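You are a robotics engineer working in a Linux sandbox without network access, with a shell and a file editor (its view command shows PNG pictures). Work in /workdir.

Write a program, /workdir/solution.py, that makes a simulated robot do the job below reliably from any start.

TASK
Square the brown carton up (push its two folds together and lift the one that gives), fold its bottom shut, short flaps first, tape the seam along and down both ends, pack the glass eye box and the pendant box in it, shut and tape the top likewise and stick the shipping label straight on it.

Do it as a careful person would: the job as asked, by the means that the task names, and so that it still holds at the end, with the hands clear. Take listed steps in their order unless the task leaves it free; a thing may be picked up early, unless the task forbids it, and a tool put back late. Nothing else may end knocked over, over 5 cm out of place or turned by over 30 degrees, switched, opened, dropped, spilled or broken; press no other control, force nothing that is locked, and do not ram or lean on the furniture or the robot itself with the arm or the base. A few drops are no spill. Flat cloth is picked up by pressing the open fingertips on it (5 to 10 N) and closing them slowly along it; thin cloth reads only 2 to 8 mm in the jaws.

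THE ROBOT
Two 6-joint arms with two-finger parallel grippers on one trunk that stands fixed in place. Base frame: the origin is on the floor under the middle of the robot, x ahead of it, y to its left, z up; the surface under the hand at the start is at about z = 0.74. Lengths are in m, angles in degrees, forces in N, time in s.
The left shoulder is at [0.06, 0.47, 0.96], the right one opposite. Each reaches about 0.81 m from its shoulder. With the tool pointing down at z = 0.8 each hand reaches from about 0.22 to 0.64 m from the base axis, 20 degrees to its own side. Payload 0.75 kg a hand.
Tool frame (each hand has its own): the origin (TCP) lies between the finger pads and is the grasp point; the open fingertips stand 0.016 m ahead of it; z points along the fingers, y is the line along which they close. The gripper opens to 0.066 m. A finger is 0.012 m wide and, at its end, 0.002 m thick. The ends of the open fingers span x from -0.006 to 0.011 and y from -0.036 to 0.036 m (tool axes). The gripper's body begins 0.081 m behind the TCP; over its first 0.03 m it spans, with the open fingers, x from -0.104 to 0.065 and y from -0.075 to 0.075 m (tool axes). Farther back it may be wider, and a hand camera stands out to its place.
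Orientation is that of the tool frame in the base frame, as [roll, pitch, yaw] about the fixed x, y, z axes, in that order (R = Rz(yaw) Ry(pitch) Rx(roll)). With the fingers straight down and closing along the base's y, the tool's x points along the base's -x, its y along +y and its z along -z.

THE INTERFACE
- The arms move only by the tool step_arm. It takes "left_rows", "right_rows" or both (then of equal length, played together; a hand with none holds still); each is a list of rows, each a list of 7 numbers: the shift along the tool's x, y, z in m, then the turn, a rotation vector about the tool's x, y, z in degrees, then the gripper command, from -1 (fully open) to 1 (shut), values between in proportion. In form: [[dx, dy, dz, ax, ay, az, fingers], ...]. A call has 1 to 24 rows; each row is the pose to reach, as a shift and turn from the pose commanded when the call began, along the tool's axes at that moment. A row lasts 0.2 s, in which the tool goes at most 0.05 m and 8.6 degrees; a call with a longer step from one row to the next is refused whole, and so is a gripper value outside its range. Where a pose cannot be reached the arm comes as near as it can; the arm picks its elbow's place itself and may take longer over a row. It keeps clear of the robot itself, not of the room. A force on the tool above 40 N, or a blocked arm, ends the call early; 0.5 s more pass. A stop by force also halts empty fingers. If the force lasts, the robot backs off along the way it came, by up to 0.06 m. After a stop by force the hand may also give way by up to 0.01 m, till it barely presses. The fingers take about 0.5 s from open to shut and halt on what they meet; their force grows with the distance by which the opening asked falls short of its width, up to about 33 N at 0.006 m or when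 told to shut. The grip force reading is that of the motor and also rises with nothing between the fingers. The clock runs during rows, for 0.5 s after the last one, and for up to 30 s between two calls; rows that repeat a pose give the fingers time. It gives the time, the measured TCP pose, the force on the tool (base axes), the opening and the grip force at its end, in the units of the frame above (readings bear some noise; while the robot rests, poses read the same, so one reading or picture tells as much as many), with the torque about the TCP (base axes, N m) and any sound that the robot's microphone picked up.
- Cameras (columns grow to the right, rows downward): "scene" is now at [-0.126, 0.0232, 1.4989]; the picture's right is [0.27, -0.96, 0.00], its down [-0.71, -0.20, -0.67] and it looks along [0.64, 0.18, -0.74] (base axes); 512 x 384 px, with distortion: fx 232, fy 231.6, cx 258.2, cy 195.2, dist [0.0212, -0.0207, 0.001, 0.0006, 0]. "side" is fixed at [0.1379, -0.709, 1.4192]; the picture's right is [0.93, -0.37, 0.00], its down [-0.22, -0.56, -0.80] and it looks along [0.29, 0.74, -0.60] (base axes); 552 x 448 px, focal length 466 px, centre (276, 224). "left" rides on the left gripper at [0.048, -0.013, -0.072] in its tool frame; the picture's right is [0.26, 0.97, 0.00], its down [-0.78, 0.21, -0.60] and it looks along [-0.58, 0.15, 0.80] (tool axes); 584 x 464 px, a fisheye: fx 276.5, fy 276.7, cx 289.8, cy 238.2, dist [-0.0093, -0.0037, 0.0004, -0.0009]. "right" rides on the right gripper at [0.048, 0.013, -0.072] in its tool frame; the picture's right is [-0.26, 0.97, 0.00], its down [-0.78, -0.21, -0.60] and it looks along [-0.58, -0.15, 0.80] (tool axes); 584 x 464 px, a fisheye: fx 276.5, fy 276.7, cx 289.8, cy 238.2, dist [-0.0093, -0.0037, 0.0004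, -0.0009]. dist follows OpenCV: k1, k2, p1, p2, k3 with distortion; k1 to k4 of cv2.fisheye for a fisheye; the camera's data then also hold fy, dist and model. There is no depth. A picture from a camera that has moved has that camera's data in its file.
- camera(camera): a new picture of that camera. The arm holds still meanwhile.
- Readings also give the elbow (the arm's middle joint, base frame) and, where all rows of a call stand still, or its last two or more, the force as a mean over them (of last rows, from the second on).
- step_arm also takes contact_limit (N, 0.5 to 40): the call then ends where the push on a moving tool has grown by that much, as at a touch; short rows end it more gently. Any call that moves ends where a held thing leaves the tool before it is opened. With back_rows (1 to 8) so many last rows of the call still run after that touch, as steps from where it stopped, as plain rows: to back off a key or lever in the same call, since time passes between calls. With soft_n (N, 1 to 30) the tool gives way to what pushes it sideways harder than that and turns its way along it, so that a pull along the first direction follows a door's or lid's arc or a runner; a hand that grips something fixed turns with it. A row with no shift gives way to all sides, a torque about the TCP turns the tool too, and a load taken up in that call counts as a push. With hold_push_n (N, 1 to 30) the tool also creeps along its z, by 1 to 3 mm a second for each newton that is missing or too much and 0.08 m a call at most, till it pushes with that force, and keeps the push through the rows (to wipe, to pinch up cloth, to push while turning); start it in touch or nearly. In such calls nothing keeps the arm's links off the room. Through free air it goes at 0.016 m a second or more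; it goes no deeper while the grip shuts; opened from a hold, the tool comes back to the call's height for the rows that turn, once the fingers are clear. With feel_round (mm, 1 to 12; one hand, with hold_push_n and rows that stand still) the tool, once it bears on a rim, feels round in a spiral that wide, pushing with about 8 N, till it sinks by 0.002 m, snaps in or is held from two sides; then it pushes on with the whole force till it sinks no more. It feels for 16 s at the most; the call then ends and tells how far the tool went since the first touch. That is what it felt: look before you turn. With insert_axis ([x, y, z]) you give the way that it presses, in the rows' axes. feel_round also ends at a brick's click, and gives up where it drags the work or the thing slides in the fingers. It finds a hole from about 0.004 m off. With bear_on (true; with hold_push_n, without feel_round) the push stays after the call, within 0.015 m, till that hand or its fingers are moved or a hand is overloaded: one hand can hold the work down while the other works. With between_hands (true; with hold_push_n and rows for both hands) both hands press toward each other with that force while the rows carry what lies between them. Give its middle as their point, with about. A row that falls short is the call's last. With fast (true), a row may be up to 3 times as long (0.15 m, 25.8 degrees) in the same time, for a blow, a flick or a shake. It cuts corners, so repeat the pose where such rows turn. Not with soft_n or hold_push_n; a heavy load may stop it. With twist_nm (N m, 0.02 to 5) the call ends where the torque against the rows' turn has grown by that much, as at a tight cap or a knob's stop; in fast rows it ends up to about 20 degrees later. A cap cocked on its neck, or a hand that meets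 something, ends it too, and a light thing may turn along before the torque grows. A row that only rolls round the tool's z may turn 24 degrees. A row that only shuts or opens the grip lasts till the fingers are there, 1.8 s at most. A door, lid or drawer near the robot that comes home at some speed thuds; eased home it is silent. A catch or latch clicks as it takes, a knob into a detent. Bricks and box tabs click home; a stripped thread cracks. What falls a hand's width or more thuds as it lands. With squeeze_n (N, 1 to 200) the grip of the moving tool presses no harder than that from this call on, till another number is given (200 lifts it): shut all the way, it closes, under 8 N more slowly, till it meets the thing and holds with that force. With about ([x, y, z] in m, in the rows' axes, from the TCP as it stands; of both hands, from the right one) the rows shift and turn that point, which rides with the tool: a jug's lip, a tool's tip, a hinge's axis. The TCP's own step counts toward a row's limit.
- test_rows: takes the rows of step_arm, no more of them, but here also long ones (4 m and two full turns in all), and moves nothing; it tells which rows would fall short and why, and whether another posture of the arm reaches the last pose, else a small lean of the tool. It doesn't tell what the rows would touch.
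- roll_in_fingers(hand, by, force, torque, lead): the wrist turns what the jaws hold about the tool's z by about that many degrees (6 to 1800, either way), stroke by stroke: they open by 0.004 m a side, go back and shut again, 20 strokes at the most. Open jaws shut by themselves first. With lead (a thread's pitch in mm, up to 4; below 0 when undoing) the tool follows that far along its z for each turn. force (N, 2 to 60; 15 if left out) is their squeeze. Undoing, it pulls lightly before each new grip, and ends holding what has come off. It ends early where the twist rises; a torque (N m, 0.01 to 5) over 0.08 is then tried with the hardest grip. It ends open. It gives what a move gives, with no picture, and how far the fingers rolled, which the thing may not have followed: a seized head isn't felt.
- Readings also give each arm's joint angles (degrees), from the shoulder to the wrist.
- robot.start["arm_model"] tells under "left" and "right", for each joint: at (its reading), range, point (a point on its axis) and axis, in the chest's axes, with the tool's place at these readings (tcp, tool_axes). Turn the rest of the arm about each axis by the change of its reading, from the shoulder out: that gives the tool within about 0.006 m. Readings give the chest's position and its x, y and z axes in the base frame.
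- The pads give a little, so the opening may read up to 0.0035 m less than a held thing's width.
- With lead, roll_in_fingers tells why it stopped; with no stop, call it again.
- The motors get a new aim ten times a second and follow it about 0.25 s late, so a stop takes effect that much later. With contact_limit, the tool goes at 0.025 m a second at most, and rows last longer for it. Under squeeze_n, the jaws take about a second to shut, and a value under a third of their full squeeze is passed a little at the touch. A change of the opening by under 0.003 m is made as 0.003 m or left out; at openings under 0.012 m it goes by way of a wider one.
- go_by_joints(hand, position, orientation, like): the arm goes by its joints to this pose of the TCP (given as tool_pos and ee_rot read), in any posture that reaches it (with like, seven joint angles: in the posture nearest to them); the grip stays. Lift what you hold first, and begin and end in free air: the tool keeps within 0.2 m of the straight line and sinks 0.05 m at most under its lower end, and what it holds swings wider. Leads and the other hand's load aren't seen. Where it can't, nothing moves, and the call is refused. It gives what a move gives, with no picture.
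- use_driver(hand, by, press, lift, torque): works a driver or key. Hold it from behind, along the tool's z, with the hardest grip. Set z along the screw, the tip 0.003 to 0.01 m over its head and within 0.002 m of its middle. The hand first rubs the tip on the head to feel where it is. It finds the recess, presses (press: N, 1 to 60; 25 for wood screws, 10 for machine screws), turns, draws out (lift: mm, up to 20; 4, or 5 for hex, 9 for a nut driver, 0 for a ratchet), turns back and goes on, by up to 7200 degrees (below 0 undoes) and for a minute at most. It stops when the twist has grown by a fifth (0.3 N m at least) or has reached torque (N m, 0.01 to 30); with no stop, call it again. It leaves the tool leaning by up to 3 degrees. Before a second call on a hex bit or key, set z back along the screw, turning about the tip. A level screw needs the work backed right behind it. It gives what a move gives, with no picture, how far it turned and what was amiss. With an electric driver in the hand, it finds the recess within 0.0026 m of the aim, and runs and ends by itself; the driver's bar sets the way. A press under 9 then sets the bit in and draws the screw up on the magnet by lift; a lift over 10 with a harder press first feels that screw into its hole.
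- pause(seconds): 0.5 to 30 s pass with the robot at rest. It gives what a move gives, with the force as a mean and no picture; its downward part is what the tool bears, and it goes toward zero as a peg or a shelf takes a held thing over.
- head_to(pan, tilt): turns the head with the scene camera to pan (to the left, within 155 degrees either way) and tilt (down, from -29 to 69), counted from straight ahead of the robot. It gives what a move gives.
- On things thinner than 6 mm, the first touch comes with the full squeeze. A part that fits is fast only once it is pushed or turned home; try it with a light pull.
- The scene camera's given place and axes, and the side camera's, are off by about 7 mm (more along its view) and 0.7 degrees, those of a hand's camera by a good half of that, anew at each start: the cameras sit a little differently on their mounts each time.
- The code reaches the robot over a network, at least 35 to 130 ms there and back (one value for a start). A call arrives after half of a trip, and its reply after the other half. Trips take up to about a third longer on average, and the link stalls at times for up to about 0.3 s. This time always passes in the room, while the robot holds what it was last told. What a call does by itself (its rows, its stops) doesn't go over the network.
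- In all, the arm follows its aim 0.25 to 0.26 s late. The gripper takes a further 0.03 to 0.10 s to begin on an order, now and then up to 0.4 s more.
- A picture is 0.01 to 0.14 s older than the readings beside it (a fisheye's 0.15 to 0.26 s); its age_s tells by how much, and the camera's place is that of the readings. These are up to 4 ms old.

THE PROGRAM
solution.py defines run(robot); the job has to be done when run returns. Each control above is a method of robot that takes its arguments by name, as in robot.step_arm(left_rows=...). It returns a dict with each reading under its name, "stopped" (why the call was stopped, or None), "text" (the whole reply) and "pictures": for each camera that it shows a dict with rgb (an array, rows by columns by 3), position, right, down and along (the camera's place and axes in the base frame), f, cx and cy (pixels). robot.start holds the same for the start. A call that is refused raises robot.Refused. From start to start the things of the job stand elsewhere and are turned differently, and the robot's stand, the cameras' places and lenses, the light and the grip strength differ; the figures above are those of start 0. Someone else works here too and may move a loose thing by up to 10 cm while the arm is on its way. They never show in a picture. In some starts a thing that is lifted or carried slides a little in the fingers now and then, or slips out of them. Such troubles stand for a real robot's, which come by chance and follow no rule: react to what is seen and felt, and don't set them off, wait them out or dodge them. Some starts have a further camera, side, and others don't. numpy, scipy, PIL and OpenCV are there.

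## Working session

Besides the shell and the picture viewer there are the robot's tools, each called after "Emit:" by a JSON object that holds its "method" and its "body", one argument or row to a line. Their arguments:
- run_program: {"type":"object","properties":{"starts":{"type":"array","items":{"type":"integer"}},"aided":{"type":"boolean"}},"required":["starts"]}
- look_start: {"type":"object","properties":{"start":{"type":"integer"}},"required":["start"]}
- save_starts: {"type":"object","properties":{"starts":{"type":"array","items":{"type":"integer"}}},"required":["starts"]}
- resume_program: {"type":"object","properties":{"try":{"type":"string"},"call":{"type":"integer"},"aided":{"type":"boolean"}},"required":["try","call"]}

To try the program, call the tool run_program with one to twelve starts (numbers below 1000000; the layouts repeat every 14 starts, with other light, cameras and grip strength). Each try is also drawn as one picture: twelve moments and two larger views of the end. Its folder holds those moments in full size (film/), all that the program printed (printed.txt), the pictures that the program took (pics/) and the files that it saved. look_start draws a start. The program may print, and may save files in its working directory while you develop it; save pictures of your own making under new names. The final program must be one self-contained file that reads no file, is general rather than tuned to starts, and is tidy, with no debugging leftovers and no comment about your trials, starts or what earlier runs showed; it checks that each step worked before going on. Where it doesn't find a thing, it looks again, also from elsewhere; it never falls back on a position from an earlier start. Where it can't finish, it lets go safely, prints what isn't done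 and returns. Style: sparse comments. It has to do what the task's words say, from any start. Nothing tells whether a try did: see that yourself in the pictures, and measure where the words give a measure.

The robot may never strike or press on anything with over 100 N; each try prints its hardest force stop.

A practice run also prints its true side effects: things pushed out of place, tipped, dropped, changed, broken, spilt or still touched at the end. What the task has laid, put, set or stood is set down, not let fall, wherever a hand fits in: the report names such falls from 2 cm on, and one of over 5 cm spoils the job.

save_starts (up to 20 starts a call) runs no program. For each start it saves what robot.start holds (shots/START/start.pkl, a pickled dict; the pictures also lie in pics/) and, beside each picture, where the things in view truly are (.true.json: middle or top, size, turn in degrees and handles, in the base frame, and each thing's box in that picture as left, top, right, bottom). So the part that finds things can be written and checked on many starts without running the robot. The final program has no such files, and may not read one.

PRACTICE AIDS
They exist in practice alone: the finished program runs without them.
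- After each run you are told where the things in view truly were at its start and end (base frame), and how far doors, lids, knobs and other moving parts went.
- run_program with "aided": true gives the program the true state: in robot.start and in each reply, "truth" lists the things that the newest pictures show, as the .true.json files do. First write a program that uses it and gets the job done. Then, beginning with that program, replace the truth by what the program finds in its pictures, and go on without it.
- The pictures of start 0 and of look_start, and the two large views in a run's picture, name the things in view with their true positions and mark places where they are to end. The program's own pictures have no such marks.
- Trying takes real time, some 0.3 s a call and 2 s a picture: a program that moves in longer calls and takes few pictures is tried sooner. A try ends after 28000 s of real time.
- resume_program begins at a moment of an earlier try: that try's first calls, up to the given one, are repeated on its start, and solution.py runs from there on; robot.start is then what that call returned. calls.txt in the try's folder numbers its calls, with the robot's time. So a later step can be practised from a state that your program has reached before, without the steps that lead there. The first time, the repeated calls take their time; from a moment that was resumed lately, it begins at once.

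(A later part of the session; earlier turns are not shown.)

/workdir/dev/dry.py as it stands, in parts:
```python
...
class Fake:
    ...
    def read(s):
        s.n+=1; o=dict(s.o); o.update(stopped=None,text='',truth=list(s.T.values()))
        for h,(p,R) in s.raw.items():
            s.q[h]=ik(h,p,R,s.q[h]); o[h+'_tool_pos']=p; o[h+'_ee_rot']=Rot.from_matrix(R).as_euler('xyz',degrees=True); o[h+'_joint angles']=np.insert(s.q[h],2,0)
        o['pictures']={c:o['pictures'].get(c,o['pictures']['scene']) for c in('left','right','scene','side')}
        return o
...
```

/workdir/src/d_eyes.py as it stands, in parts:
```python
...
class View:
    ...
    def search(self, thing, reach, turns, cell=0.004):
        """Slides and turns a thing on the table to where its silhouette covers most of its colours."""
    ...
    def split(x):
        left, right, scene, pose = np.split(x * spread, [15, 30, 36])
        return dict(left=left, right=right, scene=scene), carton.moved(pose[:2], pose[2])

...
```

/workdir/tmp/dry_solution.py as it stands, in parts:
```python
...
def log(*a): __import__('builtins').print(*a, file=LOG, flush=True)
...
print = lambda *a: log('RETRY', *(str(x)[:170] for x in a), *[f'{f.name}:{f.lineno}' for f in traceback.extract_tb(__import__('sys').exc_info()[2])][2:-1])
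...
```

```bash
cd /workdir; ls runs/127_start50/pics | grep -E "^(104|117|118|105|88|87|86)" | tr '\n' ' '; sed -n 520,535p runs/127_start50/log.txt | cut -c1-160; grep -n "fetch (180, 0" -A16 runs/127_start50/log.txt | cut -c1-120 | sed -n 1,18p; grep -n "def peek" -A10 src/z_dev.py; grep -n "^GUN_\|^ROLLER" src/*.py
```

```text
1052_scene.json 1052_scene.png 1059_scene.json 1059_scene.png 1176_right.json 1176_right.png 1178_right.json 1178_right.png 864_scene.json 864_scene.png 879_scene.json 879_scene.png 1021 1944s r(300,-330,1050) e0,-2,-1 r0 F3,2,1 w65.9  
1022 1945s r(300,-330,1050) e0,-2,-1 r0 F3,1,1 w65.9  
  NOTE draw 0.027585716171822313
  NOTE detour r 73 0 0
1023 1949s r(695,-264,912) e1,-3,-1 r0 F-8,-2,0 w0.0  
1024 1950s r(695,-264,832) e-1,-3,-2 r0 F0,1,2 w0.0  
1025 1952s r(696,-261,833) e-1,-1,-2 r1 F-7,-2,1 w0.0  
1026 1953s r(695,-264,812) e2,2,6 r1 F0,0,9 w0.0  
1027 1954s r(695,-264,803) e4,2,14 r2 F-1,1,12 w0.0  
1029 1962s r(476,-411,803) e10,4,14 r3 F5,2,8 w0.0  
1030 1963s r(476,-411,903) e1,-1,0 r0 F1,0,-3 w0.0  
  NOTE detour r 135 0 0
1031 1966s r(300,-330,1050) e0,1,2 r1 F0,1,-3 w65.9  
1032 1967s r(300,-330,1050) e0,1,2 r1 F1,1,-2 w65.9  
  SEE 1033 s q0.64/0.83 Gun (522,-416,769) y156 | e-113,-51 a22.4
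  NOTE detour r 192 0 0
164:  NOTE fetch (180, 0, 0) 30.0
165-  NOTE detour r 42 0 0
166-703 1304s r(536,-247,863) e2,0,0 r0 F-3,-2,0 w65.9  
167-704 1305s r(536,-247,803) e1,-2,0 r0 F1,1,0 w65.9  
168-705 1307s r(536,-247,763) e0,-2,0 r0 F1,1,1 w65.9  
169-706 1311s r(536,-247,763) e-1,-2,-4 r0 F0,0,3 w21.8  
170-708 1318s r(480,-410,1070) e1,-1,-6 r1 F1,1,-5 w21.8  
171-709 1319s r(480,-410,1070) e1,-2,-4 r1 F1,1,-7 w21.6  
172-710 1324s r(600,-414,1072) e0,1,-5 r1 F-8,-1,-8 w21.6  
173-711 1327s r(600,-414,1072) e0,-1,-13 r2 F8,0,-3 w21.8  
174-712 1328s r(600,-414,1052) e-1,0,-11 r2 F4,0,-3 w21.6  
175-714 1336s r(347,-461,771) e5,-1,4 r1 F-6,-2,14 w21.8  
176-715 1337s r(347,-461,771) e4,0,1 r0 F-2,0,1 w51.9  
177-716 1339s r(347,-461,911) e1,1,1 r0 F-1,0,-3 w51.9  
178-  NOTE detour r 86 0 0
179-717 1341s r(300,-330,1050) e0,-1,1 r0 F0,0,-3 w65.9  
180-718 1342s r(300,-330,1050) e0,-1,2 r0 F0,0,-2 w65.9  
--
src/c_things.py:193:GUN_HEIGHT, GUN_GRIP, GUN_ROLLER = TABLE + 0.029, (-0.047, -0.017, -0.004), np.array([0.1425, -0.0515, 0])
src/c_things.py:194:GUN_ROLL, GUN_TAIL, GUN_HANG = np.array([0.0345, 0.008, 0]), np.array([-0.128, -0.017, -0.006]), 0.282
src/c_things.py:196:GUN_RESTS = (0, 0, 0.029, [False]), (180, 0, 0.029, [True]), (-90, 21, 0.049, [False, True]), (90, 7, 0.045, [False, True])
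src/c_things.py:198:ROLLER_IN_HAND, GUN_IN_HAND = np.array([-0.151, -0.0381, 0.1153]), tool(0, 38).T
src/c_things.py:199:ROLLER = 0.011
src/e_job.py:18:GUN_SQUEEZE, ROLLER_PRESS = 18, 0.013
```

```bash
cd /workdir; python3 - <<'E'
import re,glob
for d in sorted(glob.glob('runs/1[12][0-9]_*')):
    try: L=open(d+'/log.txt').read().split('\n')
    except: continue
    last=''
    for i,l in enumerate(L):
        if 'SEE' in l and 'Gun' in l: last=re.sub(r' \|.*','',l.split('Gun')[1])
        if 'NOTE fetch' in l:
            ws=[];end='ok'
            for m in L[i+1:i+24]:
                if m.startswith('RETRY'): end=m[:60]; break
                g=re.search(r'r\((-?\d+),(-?\d+),(-?\d+)\).* w([\d.]+)',m)
                if g and float(g[4])<40: ws.append(g[4])
                if g and float(g[4])>40 and ws: break
            print(d[5:],last,l.strip()[11:],' '.join(ws),end)
E
```

```text
111_start40  FLIPPED (410,-373,769) y41 (180, 0, 0) 30.0  ok
112_start40  FLIPPED (410,-373,769) y41 (180, 0, 0) 30.0 21.9 21.9 21.9 21.9 21.9 21.9 21.9 21.9 ok
114_start53  (614,-385,769) y-53 (0, 0, 0) 30.0 21.8 21.8 21.6 RETRY the right hand cannot reach [ 0.722 -0.424  1.052]; tr
124_start43  (534,-176,769) y-137 (180, 40, -20) 6.091367213662046  RETRY stopped in row 2 (right hand): the force on the tool p
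124_start43  (534,-176,769) y-137 (180, 40, -20) 6.632218407804334  RETRY stopped in row 2 (right hand): the force on the tool p
124_start43  (534,-176,769) y-137 (180, 40, -20) 5.503985013399911  RETRY stopped in row 2 (right hand): the force on the tool p
124_start43  (534,-175,769) y-137 (180, 40, -20) 5.460493057189314  RETRY stopped in row 2 (right hand): the force on the tool p
124_start43  (534,-175,769) y-137 (180, 40, -20) 5.728378370947418  RETRY stopped in row 2 (right hand): the force on the tool p
125_start43  (510,-375,769) y-136 (0, 0, 0) 30.0 21.8 21.8 21.7 21.7 21.7 21.7 21.7 17.8 ok
125_start43  FLIPPED (526,-408,769) y178 (180, 10, 0) 29.5 22.0 21.8 21.7 21.7 21.7 21.7 21.7 21.8 ok
125_start43  (493,-360,769) y-104 (0, -20, 0) 29.0 22.1 21.8 21.7 21.7 21.7 RETRY the right hand cannot reach [ 0.48  -0.253  1.24 ] rig
125_start43  FLIPPED (565,-636,769) y-157 (180, 30, 0) 28.5 21.8 21.8 21.7 21.7 21.7 21.7 21.7 21.8 ok
125_start43  FLIPPED (523,-411,769) y-176 (180, 10, 0) 29.5 21.8 0.0 RETRY stopped in row 24 (right hand): the held thing left th
126_start43  (498,-370,769) y-109 (0, 0, 0) 30.0 21.8 21.8 21.7 21.7 21.8 21.7 16.2 ok
126_start43  FLIPPED (551,-372,769) y171 (180, 20, 0) 29.0 22.2 21.8 21.7 21.7 21.7 21.7 21.8 ok
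126_start43  FLIPPED (693,-277,769) y-2 (0, 0, -20) 29.0 21.8 21.8 21.7 21.7 21.7 21.7 21.8 ok
126_start43  FLIPPED (515,-390,769) y-142 (180, 10, 0) 29.5 21.8 21.8 21.7 21.7 21.8 21.7 21.8 ok
126_start43  FLIPPED (589,-486,769) y-150 (180, 30, 0) 28.5 21.8 21.8 21.7 21.7 21.7 21.7 21.8 ok
126_start43  (600,-285,769) y-106 (0, -40, 0) 27.826795110761786  RETRY stopped in row 2 (right hand): the force on the tool p
126_start43  (606,-282,769) y-108 (0, -40, 0) 26.09482417668069  RETRY stopped in row 2 (right hand): the force on the tool p
126_start43  (612,-279,769) y-109 (0, -40, 0) 24.40434722987351  RETRY stopped in row 2 (right hand): the force on the tool p
126_start43  (618,-277,769) y-110 (0, -40, 0) 22.49358466763897  RETRY stopped in row 2 (right hand): the force on the tool p
126_start43  (501,-372,769) y-111 (0, 0, 0) 30.0 21.8 21.8 21.7 21.7 21.8 21.7 22.2 ok
126_start43  FLIPPED (523,-416,769) y171 (180, 10, 0) 29.5 22.0 21.8 21.7 21.7 21.7 21.7 21.8 ok
127_start50  FLIPPED (500,-371,769) y-99 (180, 0, 0) 30.0 21.8 21.8 21.6 21.6 21.8 21.6 21.8 ok
127_start50  FLIPPED (514,-371,769) y-91 (180, 0, 0) 30.0 21.8 21.8 21.6 21.6 22.1 21.6 21.8 ok
127_start50  FLIPPED (481,-369,769) y-74 (180, 10, 0) 29.5 21.8 0.0 RETRY stopped in row 24 (right hand): the held thing left th
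127_start50  FLIPPED (449,-410,769) y25 (180, 0, 0) 30.0 21.8 21.8 21.6 21.6 21.8 21.6 21.8 ok
127_start50  (522,-416,769) y156 (0, -10, 0) 29.5 21.8 18.5 18.5 18.3 0.0 RETRY stopped in row 9 (right hand): the held thing left the
127_start50  FLIPPED (458,-382,769) y-22 (180, 0, 0) 30.0 21.8 21.8 21.6 21.6 22.1 21.6 21.8 ok
127_start50  (523,-416,769) y160 (0, -10, 0) 29.5 21.8 18.5 18.5 18.3 0.0 RETRY stopped in row 9 (right hand): the held thing left the
127_start50  FLIPPED (453,-395,769) y-4 (0, 0, 20) 29.0 21.8 21.8 21.6 21.6 21.8 21.6 22.1 ok
```

```bash
cd /workdir; sed -n 150,214p src/c_things.py
```

```text
    @property
    def on_edge(self):
        return abs(self.R[2, 2]) < 0.5

    def at(self, x, y, z):
        return self.centre + self.R @ [x, y, z]

    def moved(self, by, angle):
        return Gun(self.centre + [*by, 0], rot(Z, angle) @ self.R, self.plate_shows)

    def tumbled(self):
        return [Gun(np.array([*self.centre[:2], TABLE + height]), rot(Z, yaw) @ rot(Y, -rise) @ rot(X, roll), plate_shows)
                for roll, rise, height, sides in GUN_RESTS for plate_shows in sides for yaw in (0, 180)]

    def parts(self):
        tape = disc(self.at(*GUN_ROLL), self.R, 0.0535, 0.05) + [(self.at(*GUN_ROLLER), self.R, (0.02, 0.02, 0.05))] * int(self.on_edge)
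        handle = self.at(-0.0895, -0.017, 0), self.R, (0.129, 0.018, 0.03)
        if self.plate_shows:
            return dict(tape=tape, red=[handle], steel=[(self.at(0.028, -0.005, -0.028), self.R @ rot(Z, -5), (0.126, 0.064, 0.002))])
        return dict(tape=tape, red=[handle, *disc(self.at(*GUN_ROLL + 0.025 * Z), self.R, 0.038, 0.001)])

    def panels(self):
        return [*sum(self.parts().values(), []), (self.at(0.115, -0.03, 0), self.R, (0.077, 0.065, 0.058))]


class Feeder(Block):
    """Placed by the label, which sticks out over its near edge."""

    def tumbled(self):
        return [self]

    def parts(self):
        Q = rot(Z, self.yaw)
        return dict(dark=[(self.at(0.026, 0, 0.037), Q, (0.118, 0.12, 0.074))],
                    white=[(self.at(0, 0, 0.0745), Q, (*self.size[:2], 0.001))])

    def panels(self):
        return sum(self.parts().values(), [])


LABEL = (0.114, 0.092, 0.075)
BOXES = {'pendant box': ((0.13, 0.052, 0.04), 'purple'), 'glass eye box': ((0.11, 0.055, 0.05), 'teal')}
GUN_HEIGHT, GUN_GRIP, GUN_ROLLER = TABLE + 0.029, (-0.047, -0.017, -0.004), np.array([0.1425, -0.0515, 0])
GUN_ROLL, GUN_TAIL, GUN_HANG = np.array([0.0345, 0.008, 0]), np.array([-0.128, -0.017, -0.006]), 0.282
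# On either side and either edge: roll, rise, height, and whether a camera may see the steel plate.
GUN_RESTS = (0, 0, 0.029, [False]), (180, 0, 0.029, [True]), (-90, 21, 0.049, [False, True]), (90, 7, 0.045, [False, True])
# Once lifted, the gun swings in the jaws till its handle rests on the hand.
ROLLER_IN_HAND, GUN_IN_HAND = np.array([-0.151, -0.0381, 0.1153]), tool(0, 38).T
ROLLER = 0.011


def hanging_gun(p, R):
    return Gun(p + R @ (ROLLER_IN_HAND - GUN_IN_HAND @ GUN_ROLLER), R @ GUN_IN_HAND)


def has_moved(before, now, by=0.02):
    (a, A, _), (b, B, _) = before.panels()[0], now.panels()[0]
    return np.linalg.norm(a - b) > by or np.linalg.norm(rotvec(A.T @ B)) > 12


def surface(thing):
    return np.vstack([centre + box_points(-np.array(size) / 2, np.array(size) / 2, 0.03) @ axes.T
                      for centre, axes, size in thing.panels()])
```

Emit:
{"method": "run_program", "body": {
  "starts": [66,67,68,69,70,71]
}}

```text
start 66: the program ran to its end; ended at 1367 s after 746 calls; force stops 0; side effects: none; picture: runs/128_start66/film.png
truly, at the start (base frame, m): brown carton middle [0.446, -0.042, 0.742], turned -91.0 degrees; glass eye box middle [0.362, 0.175, 0.765], turned -86.0 degrees; brown carton inside top [0.409, -0.041, 0.836], turned -91.0 degrees; pendant box middle [0.45, 0.18, 0.76], turned -93.0 degrees; shipping label middle [0.56, 0.18, 0.815], turned -90.0 degrees; brown carton back bottom flap middle [0.353, -0.225, 0.752], turned to 0.0 degrees (shut 90.0, open 0.0); brown carton left bottom flap middle [0.36, -0.028, 0.749], turned to 0.0 degrees (shut 90.0, open 0.0); brown carton front bottom flap middle [0.356, -0.04, 0.742], turned to 0.0 degrees (shut 90.0, open 0.0); brown carton right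 bottom flap middle [0.357, -0.238, 0.745], turned to -0.0 degrees (shut 90.0, open 0.0); brown carton back wall middle [0.443, -0.226, 0.752], turned to 178.0 degrees (shut 90.0, open 0.0); brown carton left wall middle [0.446, -0.029, 0.749], turned to 2.0 degrees (shut 90.0, open 0.0); brown carton right wall middle [0.443, -0.239, 0.745], turned to 2.0 degrees (shut 90.0, open 0.0); brown carton left top flap middle [0.532, -0.03, 0.749], turned to 0.0 degrees (shut 90.0, open 0.0); brown carton back top flap middle [0.533, -0.228, 0.752], turned to 0.0 degrees (shut 90.0, open 0.0); brown carton front top flap middle [0.536, -0.043, 0.742], turned to 0.0 degrees (shut 90.0, open 0.0); brown carton right top flap middle [0.529, -0.24, 0.745], turned to -0.0 degrees (shut 90.0, open 0.0)
truly, at the end (base frame, m): brown carton middle [0.44, -0.002, 0.785], turned -43.0 degrees; glass eye box middle [0.331, -0.048, 0.772], turned -128.0 degrees; brown carton inside top [0.375, -0.07, 0.748], turned -43.0 degrees; pendant box middle [0.392, -0.104, 0.767], turned 47.0 degrees; shipping label middle [0.404, -0.039, 0.83], turned -133.0 degrees; brown carton back top flap middle [0.347, -0.109, 0.828], turned to 89.9 degrees (shut 90.0, open 0.0); brown carton back wall middle [0.314, -0.143, 0.785], turned to 91.8 degrees (shut 90.0, open 0.0); brown carton right top flap middle [0.42, -0.114, 0.824], turned to 90.0 degrees (shut 90.0, open 0.0); brown carton right wall middle [0.455, -0.146, 0.785], turned to 88.2 degrees (shut 90.0, open 0.0); brown carton left top flap middle [0.334, -0.03, 0.824], turned to 90.0 degrees (shut 90.0, open 0.0); brown carton back bottom flap middle [0.347, -0.109, 0.742], turned to 90.0 degrees (shut 90.0, open 0.0); brown carton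 front top flap middle [0.407, -0.036, 0.828], turned to 90.2 degrees (shut 90.0, open 0.0); red tape gun middle [0.522, -0.428, 0.769], turned 11.0 degrees; brown carton right bottom flap middle [0.42, -0.114, 0.745], turned to 89.7 degrees (shut 90.0, open 0.0); brown carton left wall middle [0.299, 0.001, 0.785], turned to 88.2 degrees (shut 90.0, open 0.0); brown carton left bottom flap middle [0.334, -0.03, 0.745], turned to 89.7 degrees (shut 90.0, open 0.0)
truly, parts that move: brown carton back bottom flap turns from 90 (shut) to 0 (open) degrees: 0 at the start, -4.8 to 90.2 on the way, 90 at the end; brown carton left bottom flap turns from 90 (shut) to 0 (open) degrees: 0 at the start, -41.4 to 94.6 on the way, 89.7 at the end; brown carton front bottom flap turns from 90 (shut) to 0 (open) degrees: 0 at the start, -1.3 to 90.3 on the way, 90 at the end; brown carton right bottom flap turns from 90 (shut) to 0 (open) degrees: -0 at the start, -40.8 to 93 on the way, 89.7 at the end; brown carton back wall turns from 90 (shut) to 0 (open) degrees: 178 at the start, 45 to 178 on the way, 91.8 at the end; brown carton left wall turns from 90 (shut) to 0 (open) degrees: 2 at the start, 2 to 135 on the way, 88.2 at the end; brown carton right wall turns from 90 (shut) to 0 (open) degrees: 2 at the start, 2 to 135 on the way, 88.2 at the end; brown carton left top flap turns from 90 (shut) to 0 (open) degrees: 0 at the start, -41 to 94 on the way, 90 at the end
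the carton did not open; trying again
The carton is packed, taped and labelled.

start 67: the program ran to its end; ended at 1392 s after 764 calls; force stops 0; side effects: none; picture: runs/128_start67/film.png
truly, at the start (base frame, m): brown carton middle [0.502, -0.061, 0.742], turned -90.0 degrees; glass eye box middle [0.341, 0.203, 0.765], turned 64.0 degrees; brown carton inside top [0.465, -0.06, 0.836], turned -90.0 degrees; pendant box middle [0.44, 0.172, 0.76], turned -98.0 degrees; shipping label middle [0.533, 0.218, 0.815], turned -90.0 degrees; label feeder middle [0.559, 0.218, 0.777], turned -90.0 degrees; brown carton left bottom flap middle [0.416, -0.047, 0.749], turned to 0.0 degrees (shut 90.0, open 0.0); brown carton front bottom flap middle [0.412, -0.06, 0.742], turned to 0.0 degrees (shut 90.0, open 0.0); brown carton left wall middle [0.502, -0.048, 0.749], turned to 2.0 degrees (shut 90.0, open 0.0); brown carton back bottom flap middle [0.411, -0.245, 0.752], turned to 0.0 degrees (shut 90.0, open 0.0); brown carton back wall middle [0.501, -0.245, 0.752], turned to 178.0 degrees (shut 90.0, open 0.0); brown carton left top flap middle [0.588, -0.048, 0.749], turned to 0.0 degrees (shut 90.0, open 0.0); brown carton front top flap middle [0.592, -0.061, 0.742], turned to 0.0 degrees (shut 90.0, open 0.0); brown carton back top flap middle [0.591, -0.246, 0.752], turned to 0.0 degrees (shut 90.0, open 0.0)
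truly, at the end (base frame, m): brown carton middle [0.44, -0.013, 0.785], turned -44.0 degrees; glass eye box middle [0.334, -0.055, 0.772], turned -127.0 degrees; brown carton inside top [0.375, -0.081, 0.748], turned -44.0 degrees; pendant box middle [0.39, -0.119, 0.767], turned 48.0 degrees; shipping label middle [0.405, -0.052, 0.83], turned -134.0 degrees; brown carton back top flap middle [0.344, -0.118, 0.828], turned to 90.0 degrees (shut 90.0, open 0.0); brown carton back wall middle [0.312, -0.152, 0.785], turned to 90.9 degrees (shut 90.0, open 0.0); brown carton right top flap middle [0.419, -0.124, 0.824], turned to 90.0 degrees (shut 90.0, open 0.0); brown carton right wall middle [0.453, -0.156, 0.785], turned to 89.1 degrees (shut 90.0, open 0.0); brown carton left top flap middle [0.333, -0.041, 0.824], turned to 90.0 degrees (shut 90.0, open 0.0); brown carton back bottom flap middle [0.344, -0.118, 0.742], turned to 90.0 degrees (shut 90.0, open 0.0); brown carton front top flap middle [0.408, -0.047, 0.828], turned to 90.2 degrees (shut 90.0, open 0.0); brown carton right bottom flap middle [0.419, -0.124, 0.745], turned to 89.7 degrees (shut 90.0, open 0.0); label feeder middle [0.559, 0.218, 0.777], turned -90.0 degrees; brown carton left wall middle [0.299, -0.009, 0.785], turned to 89.1 degrees (shut 90.0, open 0.0); brown carton left bottom flap middle [0.333, -0.041, 0.745], turned to 89.7 degrees (shut 90.0, open 0.0)
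truly, parts that move: brown carton left bottom flap turns from 90 (shut) to 0 (open) degrees: 0 at the start, -40.8 to 96 on the way, 89.7 at the end; brown carton front bottom flap turns from 90 (shut) to 0 (open) degrees: 0 at the start, -2 to 90.4 on the way, 90 at the end; brown carton left wall turns from 90 (shut) to 0 (open) degrees: 2 at the start, 2 to 135 on the way, 89.1 at the end; brown carton back bottom flap turns from 90 (shut) to 0 (open) degrees: 0 at the start, -4.2 to 90.3 on the way, 90 at the end; brown carton back wall turns from 90 (shut) to 0 (open) degrees: 178 at the start, 45 to 178 on the way, 90.9 at the end; brown carton left top flap turns from 90 (shut) to 0 (open) degrees: 0 at the start, -41.1 to 94.3 on the way, 90 at the end; brown carton front top flap turns from 90 (shut) to 0 (open) degrees: 0 at the start, -2.2 to 90.4 on the way, 90.2 at the end; brown carton back top flap turns from 90 (shut) to 0 (open) degrees: 0 at the start, -6 to 90.3 on the way, 90 at the end
stopped in row 6 (right hand): the held thing left the tool; the commanded pose is now the measured one; trying again
The carton is packed, taped and labelled.

start 68: the program ran to its end; ended at 1511 s after 826 calls; force stops 0; side effects: none; picture: runs/128_start68/film.png
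truly, at the start (base frame, m): brown carton middle [0.412, -0.028, 0.742], turned -90.0 degrees; glass eye box middle [0.29, 0.163, 0.765], turned -104.0 degrees; brown carton inside top [0.375, -0.028, 0.836], turned -90.0 degrees; pendant box middle [0.4, 0.18, 0.76], turned -93.0 degrees; shipping label middle [0.51, 0.18, 0.815], turned -90.0 degrees; brown carton left bottom flap middle [0.326, -0.015, 0.749], turned to 0.0 degrees (shut 90.0, open 0.0); brown carton front bottom flap middle [0.322, -0.028, 0.742], turned to 0.0 degrees (shut 90.0, open 0.0); brown carton left wall middle [0.412, -0.015, 0.749], turned to 2.0 degrees (shut 90.0, open 0.0); brown carton back bottom flap middle [0.322, -0.212, 0.752], turned to 0.0 degrees (shut 90.0, open 0.0); brown carton left top flap middle [0.498, -0.015, 0.749], turned to 0.0 degrees (shut 90.0, open 0.0); brown carton back wall middle [0.412, -0.212, 0.752], turned to 178.0 degrees (shut 90.0, open 0.0); brown carton front top flap middle [0.502, -0.028, 0.742], turned to 0.0 degrees (shut 90.0, open 0.0); label feeder middle [0.536, 0.18, 0.777], turned -90.0 degrees; brown carton back top flap middle [0.502, -0.212, 0.752], turned to 0.0 degrees (shut 90.0, open 0.0); red tape gun middle [0.474, -0.426, 0.769], turned 10.0 degrees
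truly, at the end (base frame, m): brown carton middle [0.438, -0.004, 0.785], turned -44.0 degrees; glass eye box middle [0.325, -0.055, 0.772], turned -132.0 degrees; brown carton inside top [0.373, -0.072, 0.748], turned -44.0 degrees; pendant box middle [0.386, -0.111, 0.767], turned -133.0 degrees; shipping label middle [0.405, -0.04, 0.83], turned -134.0 degrees; brown carton back top flap middle [0.344, -0.11, 0.828], turned to 89.9 degrees (shut 90.0, open 0.0); brown carton back wall middle [0.312, -0.144, 0.785], turned to 91.7 degrees (shut 90.0, open 0.0); brown carton right top flap middle [0.417, -0.116, 0.824], turned to 90.0 degrees (shut 90.0, open 0.0); brown carton right wall middle [0.452, -0.148, 0.785], turned to 88.3 degrees (shut 90.0, open 0.0); red tape gun middle [0.474, -0.43, 0.769], turned 10.0 degrees; brown carton left top flap middle [0.332, -0.032, 0.824], turned to 90.0 degrees (shut 90.0, open 0.0); brown carton back bottom flap middle [0.344, -0.11, 0.742], turned to 90.0 degrees (shut 90.0, open 0.0); brown carton front top flap middle [0.406, -0.038, 0.828], turned to 90.3 degrees (shut 90.0, open 0.0); brown carton right bottom flap middle [0.417, -0.116, 0.745], turned to 89.8 degrees (shut 90.0, open 0.0); label feeder middle [0.536, 0.18, 0.777], turned -90.0 degrees; brown carton left wall middle [0.298, 0.0, 0.785], turned to 88.3 degrees (shut 90.0, open 0.0)
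truly, parts that move: brown carton left bottom flap turns from 90 (shut) to 0 (open) degrees: 0 at the start, -40.3 to 94.8 on the way, 89.7 at the end; brown carton front bottom flap turns from 90 (shut) to 0 (open) degrees: 0 at the start, -1.4 to 90.4 on the way, 90 at the end; brown carton left wall turns from 90 (shut) to 0 (open) degrees: 2 at the start, 2 to 135 on the way, 88.3 at the end; brown carton back bottom flap turns from 90 (shut) to 0 (open) degrees: 0 at the start, -5.6 to 90.3 on the way, 90 at the end; brown carton left top flap turns from 90 (shut) to 0 (open) degrees: 0 at the start, -41.4 to 97.3 on the way, 90 at the end; brown carton back wall turns from 90 (shut) to 0 (open) degrees: 178 at the start, 45 to 178 on the way, 91.7 at the end; brown carton front top flap turns from 90 (shut) to 0 (open) degrees: 0 at the start, -4 to 90.4 on the way, 90.3 at the end; brown carton back top flap turns from 90 (shut) to 0 (open) degrees: 0 at the start, -6.1 to 90.3 on the way, 89.9 at the end
the tape did not take on the end wall; trying again
the tape did not come over the rim; trying again
The carton is packed, taped and labelled.

start 69: the program ran to its end; ended at 1353 s after 741 calls; force stops 0; side effects: none; picture: runs/128_start69/film.png
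truly, at the start (base frame, m): brown carton middle [0.362, 0.072, 0.742], turned -90.0 degrees; glass eye box middle [0.262, 0.275, 0.765], turned -86.0 degrees; brown carton inside top [0.325, 0.072, 0.836], turned -90.0 degrees; pendant box middle [0.349, 0.3, 0.76], turned -94.0 degrees; shipping label middle [0.46, 0.28, 0.815], turned -90.0 degrees; brown carton left wall middle [0.362, 0.085, 0.749], turned to 2.0 degrees (shut 90.0, open 0.0); brown carton back wall middle [0.362, -0.112, 0.752], turned to 178.0 degrees (shut 90.0, open 0.0); brown carton left bottom flap middle [0.276, 0.085, 0.749], turned to 0.0 degrees (shut 90.0, open 0.0); brown carton front bottom flap middle [0.272, 0.072, 0.742], turned to 0.0 degrees (shut 90.0, open 0.0); brown carton back bottom flap middle [0.272, -0.112, 0.752], turned to 0.0 degrees (shut 90.0, open 0.0); brown carton left top flap middle [0.448, 0.085, 0.749], turned to 0.0 degrees (shut 90.0, open 0.0); brown carton front top flap middle [0.452, 0.072, 0.742], turned to 0.0 degrees (shut 90.0, open 0.0); brown carton back top flap middle [0.452, -0.112, 0.752], turned to 0.0 degrees (shut 90.0, open 0.0); label feeder middle [0.486, 0.28, 0.777], turned -90.0 degrees; red tape gun middle [0.424, -0.326, 0.769], turned 10.0 degrees; leaflet middle [0.759, -0.02, 0.873], turned -90.0 degrees
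truly, at the end (base frame, m): brown carton middle [0.44, -0.006, 0.785], turned -43.0 degrees; glass eye box middle [0.325, -0.059, 0.772], turned 39.0 degrees; brown carton inside top [0.376, -0.075, 0.748], turned -43.0 degrees; pendant box middle [0.393, -0.113, 0.767], turned 50.0 degrees; shipping label middle [0.405, -0.044, 0.83], turned -134.0 degrees; brown carton back top flap middle [0.347, -0.113, 0.828], turned to 90.1 degrees (shut 90.0, open 0.0); red tape gun middle [0.423, -0.328, 0.769], turned 10.0 degrees; brown carton back wall middle [0.315, -0.148, 0.785], turned to 91.5 degrees (shut 90.0, open 0.0); brown carton right top flap middle [0.421, -0.118, 0.824], turned to 90.0 degrees (shut 90.0, open 0.0); label feeder middle [0.486, 0.28, 0.777], turned -90.0 degrees; brown carton right wall middle [0.456, -0.15, 0.785], turned to 88.5 degrees (shut 90.0, open 0.0); brown carton left top flap middle [0.334, -0.035, 0.824], turned to 90.0 degrees (shut 90.0, open 0.0); brown carton back bottom flap middle [0.347, -0.113, 0.742], turned to 90.0 degrees (shut 90.0, open 0.0); brown carton front top flap middle [0.408, -0.04, 0.828], turned to 90.2 degrees (shut 90.0, open 0.0); brown carton right bottom flap middle [0.421, -0.118, 0.745], turned to 89.8 degrees (shut 90.0, open 0.0); brown carton left wall middle [0.299, -0.004, 0.785], turned to 88.5 degrees (shut 90.0, open 0.0)
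truly, parts that move: brown carton left wall turns from 90 (shut) to 0 (open) degrees: 2 at the start, 2 to 135 on the way, 88.5 at the end; brown carton back wall turns from 90 (shut) to 0 (open) degrees: 178 at the start, 45 to 178 on the way, 91.5 at the end; brown carton left bottom flap turns from 90 (shut) to 0 (open) degrees: 0 at the start, -40.9 to 95.5 on the way, 89.7 at the end; brown carton front bottom flap turns from 90 (shut) to 0 (open) degrees: 0 at the start, -1.8 to 90.4 on the way, 90 at the end; brown carton back bottom flap turns from 90 (shut) to 0 (open) degrees: 0 at the start, -3.2 to 90.3 on the way, 90 at the end; brown carton left top flap turns from 90 (shut) to 0 (open) degrees: 0 at the start, -40.7 to 94.6 on the way, 90 at the end; brown carton front top flap turns from 90 (shut) to 0 (open) degrees: 0 at the start, -1.5 to 90.4 on the way, 90.2 at the end; brown carton back top flap turns from 90 (shut) to 0 (open) degrees: 0 at the start, -5.7 to 90.3 on the way, 90.1 at the end
The carton is packed, taped and labelled.

start 70: the program ran to its end; ended at 1071 s after 627 calls; force stops 6, the hardest at 46 N; side effects: none; picture: runs/128_start70/film.png
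truly, at the start (base frame, m): brown carton middle [0.412, -0.028, 0.742], turned -90.0 degrees; glass eye box middle [0.297, 0.156, 0.765], turned -52.0 degrees; brown carton inside top [0.375, -0.028, 0.836], turned -90.0 degrees; pendant box middle [0.402, 0.206, 0.76], turned 94.0 degrees; shipping label middle [0.51, 0.18, 0.815], turned -90.0 degrees; brown carton left bottom flap middle [0.326, -0.015, 0.749], turned to 0.0 degrees (shut 90.0, open 0.0); brown carton front bottom flap middle [0.322, -0.028, 0.742], turned to 0.0 degrees (shut 90.0, open 0.0); brown carton left wall middle [0.412, -0.015, 0.749], turned to 2.0 degrees (shut 90.0, open 0.0); brown carton back bottom flap middle [0.322, -0.212, 0.752], turned to 0.0 degrees (shut 90.0, open 0.0); brown carton back wall middle [0.412, -0.212, 0.752], turned to 178.0 degrees (shut 90.0, open 0.0); brown carton right bottom flap middle [0.326, -0.225, 0.745], turned to -0.0 degrees (shut 90.0, open 0.0); label feeder middle [0.536, 0.18, 0.777], turned -90.0 degrees; brown carton right wall middle [0.412, -0.225, 0.745], turned to 2.0 degrees (shut 90.0, open 0.0); brown carton left top flap middle [0.498, -0.015, 0.749], turned to 0.0 degrees (shut 90.0, open 0.0); brown carton front top flap middle [0.502, -0.028, 0.742], turned to 0.0 degrees (shut 90.0, open 0.0); brown carton back top flap middle [0.502, -0.212, 0.752], turned to 0.0 degrees (shut 90.0, open 0.0)
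truly, at the end (base frame, m): brown carton middle [0.272, -0.065, 0.785], turned 90.0 degrees; glass eye box middle [0.378, -0.104, 0.772], turned 1.0 degrees; brown carton inside top [0.366, -0.065, 0.748], turned 90.0 degrees; pendant box middle [0.429, 0.13, 0.76], turned 96.0 degrees; shipping label middle [0.51, 0.18, 0.815], turned -90.0 degrees; brown carton left top flap middle [0.367, -0.185, 0.868], turned to -20.2 degrees (shut 90.0, open 0.0); brown carton front top flap middle [0.273, -0.065, 0.875], turned to 1.2 degrees (shut 90.0, open 0.0); brown carton left wall middle [0.366, -0.168, 0.785], turned to 87.9 degrees (shut 90.0, open 0.0); brown carton right top flap middle [0.366, 0.062, 0.868], turned to -20.2 degrees (shut 90.0, open 0.0); red tape gun middle [0.48, -0.432, 0.769], turned 11.0 degrees; brown carton back top flap middle [0.462, -0.058, 0.875], turned to -1.2 degrees (shut 90.0, open 0.0); brown carton left bottom flap middle [0.365, -0.121, 0.745], turned to 89.7 degrees (shut 90.0, open 0.0); brown carton right wall middle [0.367, 0.045, 0.785], turned to 87.9 degrees (shut 90.0, open 0.0); label feeder middle [0.536, 0.18, 0.777], turned -90.0 degrees; brown carton front bottom flap middle [0.319, -0.065, 0.742], turned to 90.0 degrees (shut 90.0, open 0.0); brown carton back wall middle [0.461, -0.058, 0.785], turned to 92.1 degrees (shut 90.0, open 0.0)
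truly, parts that move: brown carton left bottom flap turns from 90 (shut) to 0 (open) degrees: 0 at the start, -40.7 to 96.1 on the way, 89.7 at the end; brown carton front bottom flap turns from 90 (shut) to 0 (open) degrees: 0 at the start, -2.5 to 90.4 on the way, 90 at the end; brown carton left wall turns from 90 (shut) to 0 (open) degrees: 2 at the start, 2 to 135 on the way, 87.9 at the end; brown carton back bottom flap turns from 90 (shut) to 0 (open) degrees: 0 at the start, -3.8 to 90.3 on the way, 90 at the end; brown carton back wall turns from 90 (shut) to 0 (open) degrees: 178 at the start, 45 to 178 on the way, 92.1 at the end; brown carton right bottom flap turns from 90 (shut) to 0 (open) degrees: -0 at the start, -41.2 to 93.9 on the way, 89.7 at the end; brown carton right wall turns from 90 (shut) to 0 (open) degrees: 2 at the start, 2 to 135 on the way, 87.9 at the end; brown carton left top flap turns from 90 (shut) to 0 (open) degrees: 0 at the start, -41 to 2.5 on the way, -20.2 at the end
stopped in row 2 (left hand): the force on the tool passed its limit at 40 N (the readings are from after the stop); the commanded pose is now the measured one; trying again
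stopped in row 3 (left hand): the force on the tool passed its limit at 44 N (the readings are from after the stop); the commanded pose is now the measured one; trying again
stopped in row 3 (left hand): the force on the tool passed its limit at 44 N (the readings are from after the stop); the commanded pose is now the measured one; trying again
stopped in row 3 (left hand): the force on the tool passed its limit at 43 N (the readings are from after the stop); the commanded pose is now the measured one; trying again
stopped in row 4 (left hand): the force on the tool passed its limit at 46 N (the readings are from after the stop); the commanded pose is now the measured one; trying again
Stopped: stopped in row 2 (left hand): the force on the tool passed its limit at 40 N (the readings are from after the stop); the commanded pose is now the measured one. Not done: packing the boxes, folding the top shut, taping the top, sticking the label on

start 71: the program ran to its end; ended at 1342 s after 735 calls; force stops 0; side effects: none; picture: runs/128_start71/film.png
truly, at the start (base frame, m): brown carton middle [0.39, -0.009, 0.742], turned -88.0 degrees; glass eye box middle [0.313, 0.257, 0.765], turned 107.0 degrees; brown carton inside top [0.352, -0.01, 0.836], turned -88.0 degrees; pendant box middle [0.423, 0.271, 0.76], turned -88.0 degrees; shipping label middle [0.579, 0.175, 0.815], turned -74.0 degrees; brown carton left wall middle [0.389, 0.004, 0.749], turned to 2.0 degrees (shut 90.0, open 0.0); brown carton left bottom flap middle [0.303, 0.001, 0.749], turned to 0.0 degrees (shut 90.0, open 0.0); brown carton front bottom flap middle [0.299, -0.012, 0.742], turned to 0.0 degrees (shut 90.0, open 0.0); brown carton left top flap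 middle [0.475, 0.007, 0.749], turned to 0.0 degrees (shut 90.0, open 0.0); brown carton front top flap middle [0.48, -0.006, 0.742], turned to 0.0 degrees (shut 90.0, open 0.0); brown carton back wall middle [0.396, -0.193, 0.752], turned to 178.0 degrees (shut 90.0, open 0.0); brown carton back bottom flap middle [0.306, -0.197, 0.752], turned to 0.0 degrees (shut 90.0, open 0.0); brown carton right wall middle [0.396, -0.206, 0.745], turned to 2.0 degrees (shut 90.0, open 0.0); brown carton right bottom flap middle [0.31, -0.209, 0.745], turned to -0.0 degrees (shut 90.0, open 0.0); brown carton back top flap middle [0.486, -0.19, 0.752], turned to 0.0 degrees (shut 90.0, open 0.0); brown carton right top flap middle [0.482, -0.203, 0.745], turned to -0.0 degrees (shut 90.0, open 0.0)
truly, at the end (base frame, m): brown carton middle [0.432, -0.004, 0.785], turned -44.0 degrees; glass eye box middle [0.325, -0.051, 0.772], turned 49.0 degrees; brown carton inside top [0.367, -0.072, 0.748], turned -44.0 degrees; pendant box middle [0.388, -0.104, 0.767], turned -133.0 degrees; shipping label middle [0.398, -0.043, 0.83], turned -134.0 degrees; brown carton back top flap middle [0.339, -0.111, 0.828], turned to 90.0 degrees (shut 90.0, open 0.0); brown carton back wall middle [0.306, -0.145, 0.785], turned to 91.7 degrees (shut 90.0, open 0.0); brown carton right top flap middle [0.412, -0.117, 0.824], turned to 90.0 degrees (shut 90.0, open 0.0); brown carton right wall middle [0.447, -0.148, 0.785], turned to 88.3 degrees (shut 90.0, open 0.0); brown carton left top flap middle [0.327, -0.032, 0.824], turned to 90.0 degrees (shut 90.0, open 0.0); brown carton front top flap middle [0.4, -0.038, 0.828], turned to 90.2 degrees (shut 90.0, open 0.0); brown carton back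 bottom flap middle [0.339, -0.111, 0.742], turned to 90.0 degrees (shut 90.0, open 0.0); brown carton right bottom flap middle [0.412, -0.117, 0.745], turned to 89.7 degrees (shut 90.0, open 0.0); brown carton left wall middle [0.292, -0.001, 0.785], turned to 88.3 degrees (shut 90.0, open 0.0); red tape gun middle [0.578, -0.382, 0.769], turned -1.0 degrees; brown carton left bottom flap middle [0.327, -0.032, 0.745], turned to 89.7 degrees (shut 90.0, open 0.0)
truly, parts that move: brown carton left wall turns from 90 (shut) to 0 (open) degrees: 2 at the start, 2 to 135 on the way, 88.3 at the end; brown carton left bottom flap turns from 90 (shut) to 0 (open) degrees: 0 at the start, -41.3 to 96.3 on the way, 89.7 at the end; brown carton front bottom flap turns from 90 (shut) to 0 (open) degrees: 0 at the start, -1.2 to 90.4 on the way, 90 at the end; brown carton left top flap turns from 90 (shut) to 0 (open) degrees: 0 at the start, -41 to 94.7 on the way, 90 at the end; brown carton front top flap turns from 90 (shut) to 0 (open) degrees: 0 at the start, -2.2 to 90.3 on the way, 90.2 at the end; brown carton back wall turns from 90 (shut) to 0 (open) degrees: 178 at the start, 45 to 178 on the way, 91.7 at the end; brown carton back bottom flap turns from 90 (shut) to 0 (open) degrees: 0 at the start, -3.3 to 90.3 on the way, 90 at the end; brown carton right wall turns from 90 (shut) to 0 (open) degrees: 2 at the start, 2 to 135 on the way, 88.3 at the end
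The carton is packed, taped and labelled.
```

```bash
cd /workdir; ls runs/128_start70; ls runs/128_start70/pics | tail -60 | grep png | tr '\n' ' '; tail -130 runs/128_start70/calls.txt | cut -c1-110 | awk 'NR%1==0' | head -5; sed -n 938,1048p src/e_job.py
```

```text
calls.txt
film
film.png
pics
printed.txt
solution.py
509_left.png 514_left.png 528_scene.png 530_left.png 532_scene.png 534_scene.png 537_left.png 541_left.png 546_left.png 560_scene.png 562_left.png 564_scene.png 566_scene.png 569_left.png 574_left.png 579_left.png 592_scene.png 594_left.png 596_scene.png 598_scene.png 601_left.png 606_left.png 611_left.png 625_scene.png 627_left.png 629_scene.png 631_scene.png 634_left.png 639_left.png 644_left.png 498 895.7 s camera
499 898.8 s step_arm
500 898.9 s camera
501 900.4 s head_to
502 900.5 s camera

    # ------------------------------------------------------------ packing

    def pick_box(self, name):
        """Takes a box across its width, leaning the hand away from whatever stands close by."""
        rig = self.rig

        def grasp(way, lift=0.0):
            box, (flip, lean, tilt, along) = self.things[name], way
            Q = rot(Z, box.yaw + flip) @ rot(X, lean)
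            p = box.at(0, 0, box.size[2] - BOX_BITE) + along * Q[:, 0] + 0.004 * sin(lean) * Q[:, 1]
            return p + lift * Z + min(lift, 0.03) * (Q[:, 2] - Z), Q @ tool(0, tilt), OPEN

        def merit(way):
            poses = [grasp(way, z) for z in (0, 0.02, 0.04, 0.07, 0.11, 0.16, 0.22)]
            if min(joint_margin(rig.left.joints(*rig.left.complete(*pose)[:2])) for pose in poses) < 5:
                return -1
            crowding = (np.maximum(0.016 - self.gaps('left', poses, name).min(1), 0) ** 2).sum() / 0.012
            return -crowding - 0.0003 * abs(way[1]) - 0.0003 * abs(way[2] - PACK_TILT) - 0.1 * abs(way[3] - 0.008)

        def reach():
            nonlocal way
            way = max(product((0, 180), (-14, -7, 0, 7, 14), (18, PACK_TILT, 34), (-0.008, 0.008)), key=merit)
            self.note(way, merit(way))
            self.travel(left=grasp(way, 0.22))
            rig.move('left', grasp(way, 0.07))

        way = None
        self.close_in(name, 'left', reach, lambda: rig.settle('left', grasp(way, 0.04)))
        rig.settle('left', grasp(way, 0.03))
        rig.settle('left', grasp(way), step=0.008)
        rig.move('left', (None, None, SHUT), hold=7, squeeze_n=BOX_SQUEEZE)
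        self.check_box(name)
        self.box_taken_at = rig.left.p, rig.left.R
        rig.shift('left', 0.03 * Z, step=0.008)
        rig.shift('left', 0.19 * Z, step=0.025)
        self.check_box(name)
        return way[3]

    def put_box_back(self):
        rig = self.rig
        if self.box_taken_at and rig.left.width > 0.03:
            p, R = self.box_taken_at
            rig.shift('left', max(0, p[2] + 0.22 - rig.left.p[2]) * Z, step=0.015)
            rig.travel(left=(p + 0.22 * Z, R))
            rig.move('left', (p + 0.002 * Z,), step=0.012)
            rig.grip(left=OPEN)
            rig.shift('left', 0.06 * Z, step=0.015)
        self.box_taken_at = None

    def check_box(self, name):
        self.rig.check_hold(name, 0.034, self.things[name].size[1] + 0.006, 'left')

    def put_box_in(self, name, slot, lean):
        rig, along = self.rig, self.pick_box(name)
        height, ahead = self.things[name].size[2] - BOX_BITE, min(0.015, along + 0.017)

        def inside(lift, ahead):
            R = self.carton.R @ rot(Y, -lean) @ tool(90, PACK_TILT)
            return self.carton.at(slot, ahead, height + lift - WALL + 0.027 * sin(lean)), R

        carton = self.look()
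        rig.travel(left=(carton.at(-0.04, along, 0.17), carton.R @ tool(90, PACK_TILT)))
        self.hover(lambda _: dict(left=inside(0.2, along)))
        rig.settle('left', inside(0.2, along))
        self.check_box(name)
        rig.move('left', inside(0.15, along), step=0.012)
        rig.move('left', inside(0.13, ahead), step=0.012)
        rig.move('left', inside(0.02, ahead), step=0.012)
        rig.move('left', inside(0.002, ahead), step=0.005)
        rig.grip(left=OPEN)
        self.box_taken_at = None
        rig.move('left', inside(0.14, ahead), step=0.015)
        rig.move('left', self.over_carton(), squeeze_n=200)
        self.snap()

    def over_carton(self):
        return self.carton.at(-0.04, 0, 0.15), self.carton.R @ tool(90, 2), OPEN

    def is_packed(self, name):
        self.rig.pause(0.5)
        view, box = self.eyes.view('left'), self.things[name]
        if view is None: return self.rig.left.grip == OPEN
        level = [self.carton.at(u, v, 0.045 - WALL) for u in np.arange(-0.1, 0.1, 0.004) for v in np.arange(-0.088, 0.088, 0.004)]
        seen = has_colour(view.read(view.pixels(level)), box.colour).sum() * 0.004 ** 2 / (box.size[0] * box.size[1])
        self.note('PACKED', self.rig.robot.n, round(seen, 2))
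        return seen > 0.15

    def pack(self, name, slot, lean):
        def attempt():
            self.put_box_in(name, slot, lean)
            if not self.is_packed(name):
                raise Trouble(f'the {name} is not in the carton')

        def recover():
            """A box that has fallen into the carton is taken up again too, and set down in its place."""
            self.put_box_back()
            self.withdraw('left')
            carton = self.hover(lambda _: dict(left=self.over_carton()))
            inside = replace(self.things[name], xy=carton.centre[:2], yaw=carton.az + 90, floor=TABLE + 2 * CARD)
            if self.is_packed(name) and (box := self.eyes.best_fit([inside], 'left', turns=range(-90, 90, 9))[0]):
                self.things[name] = box
            else:
                self.park('left')
                self.look_all_over(name)

        self.persist(attempt, recover, 6)
        del self.things[name]

    # ------------------------------------------------------------ labelling
```

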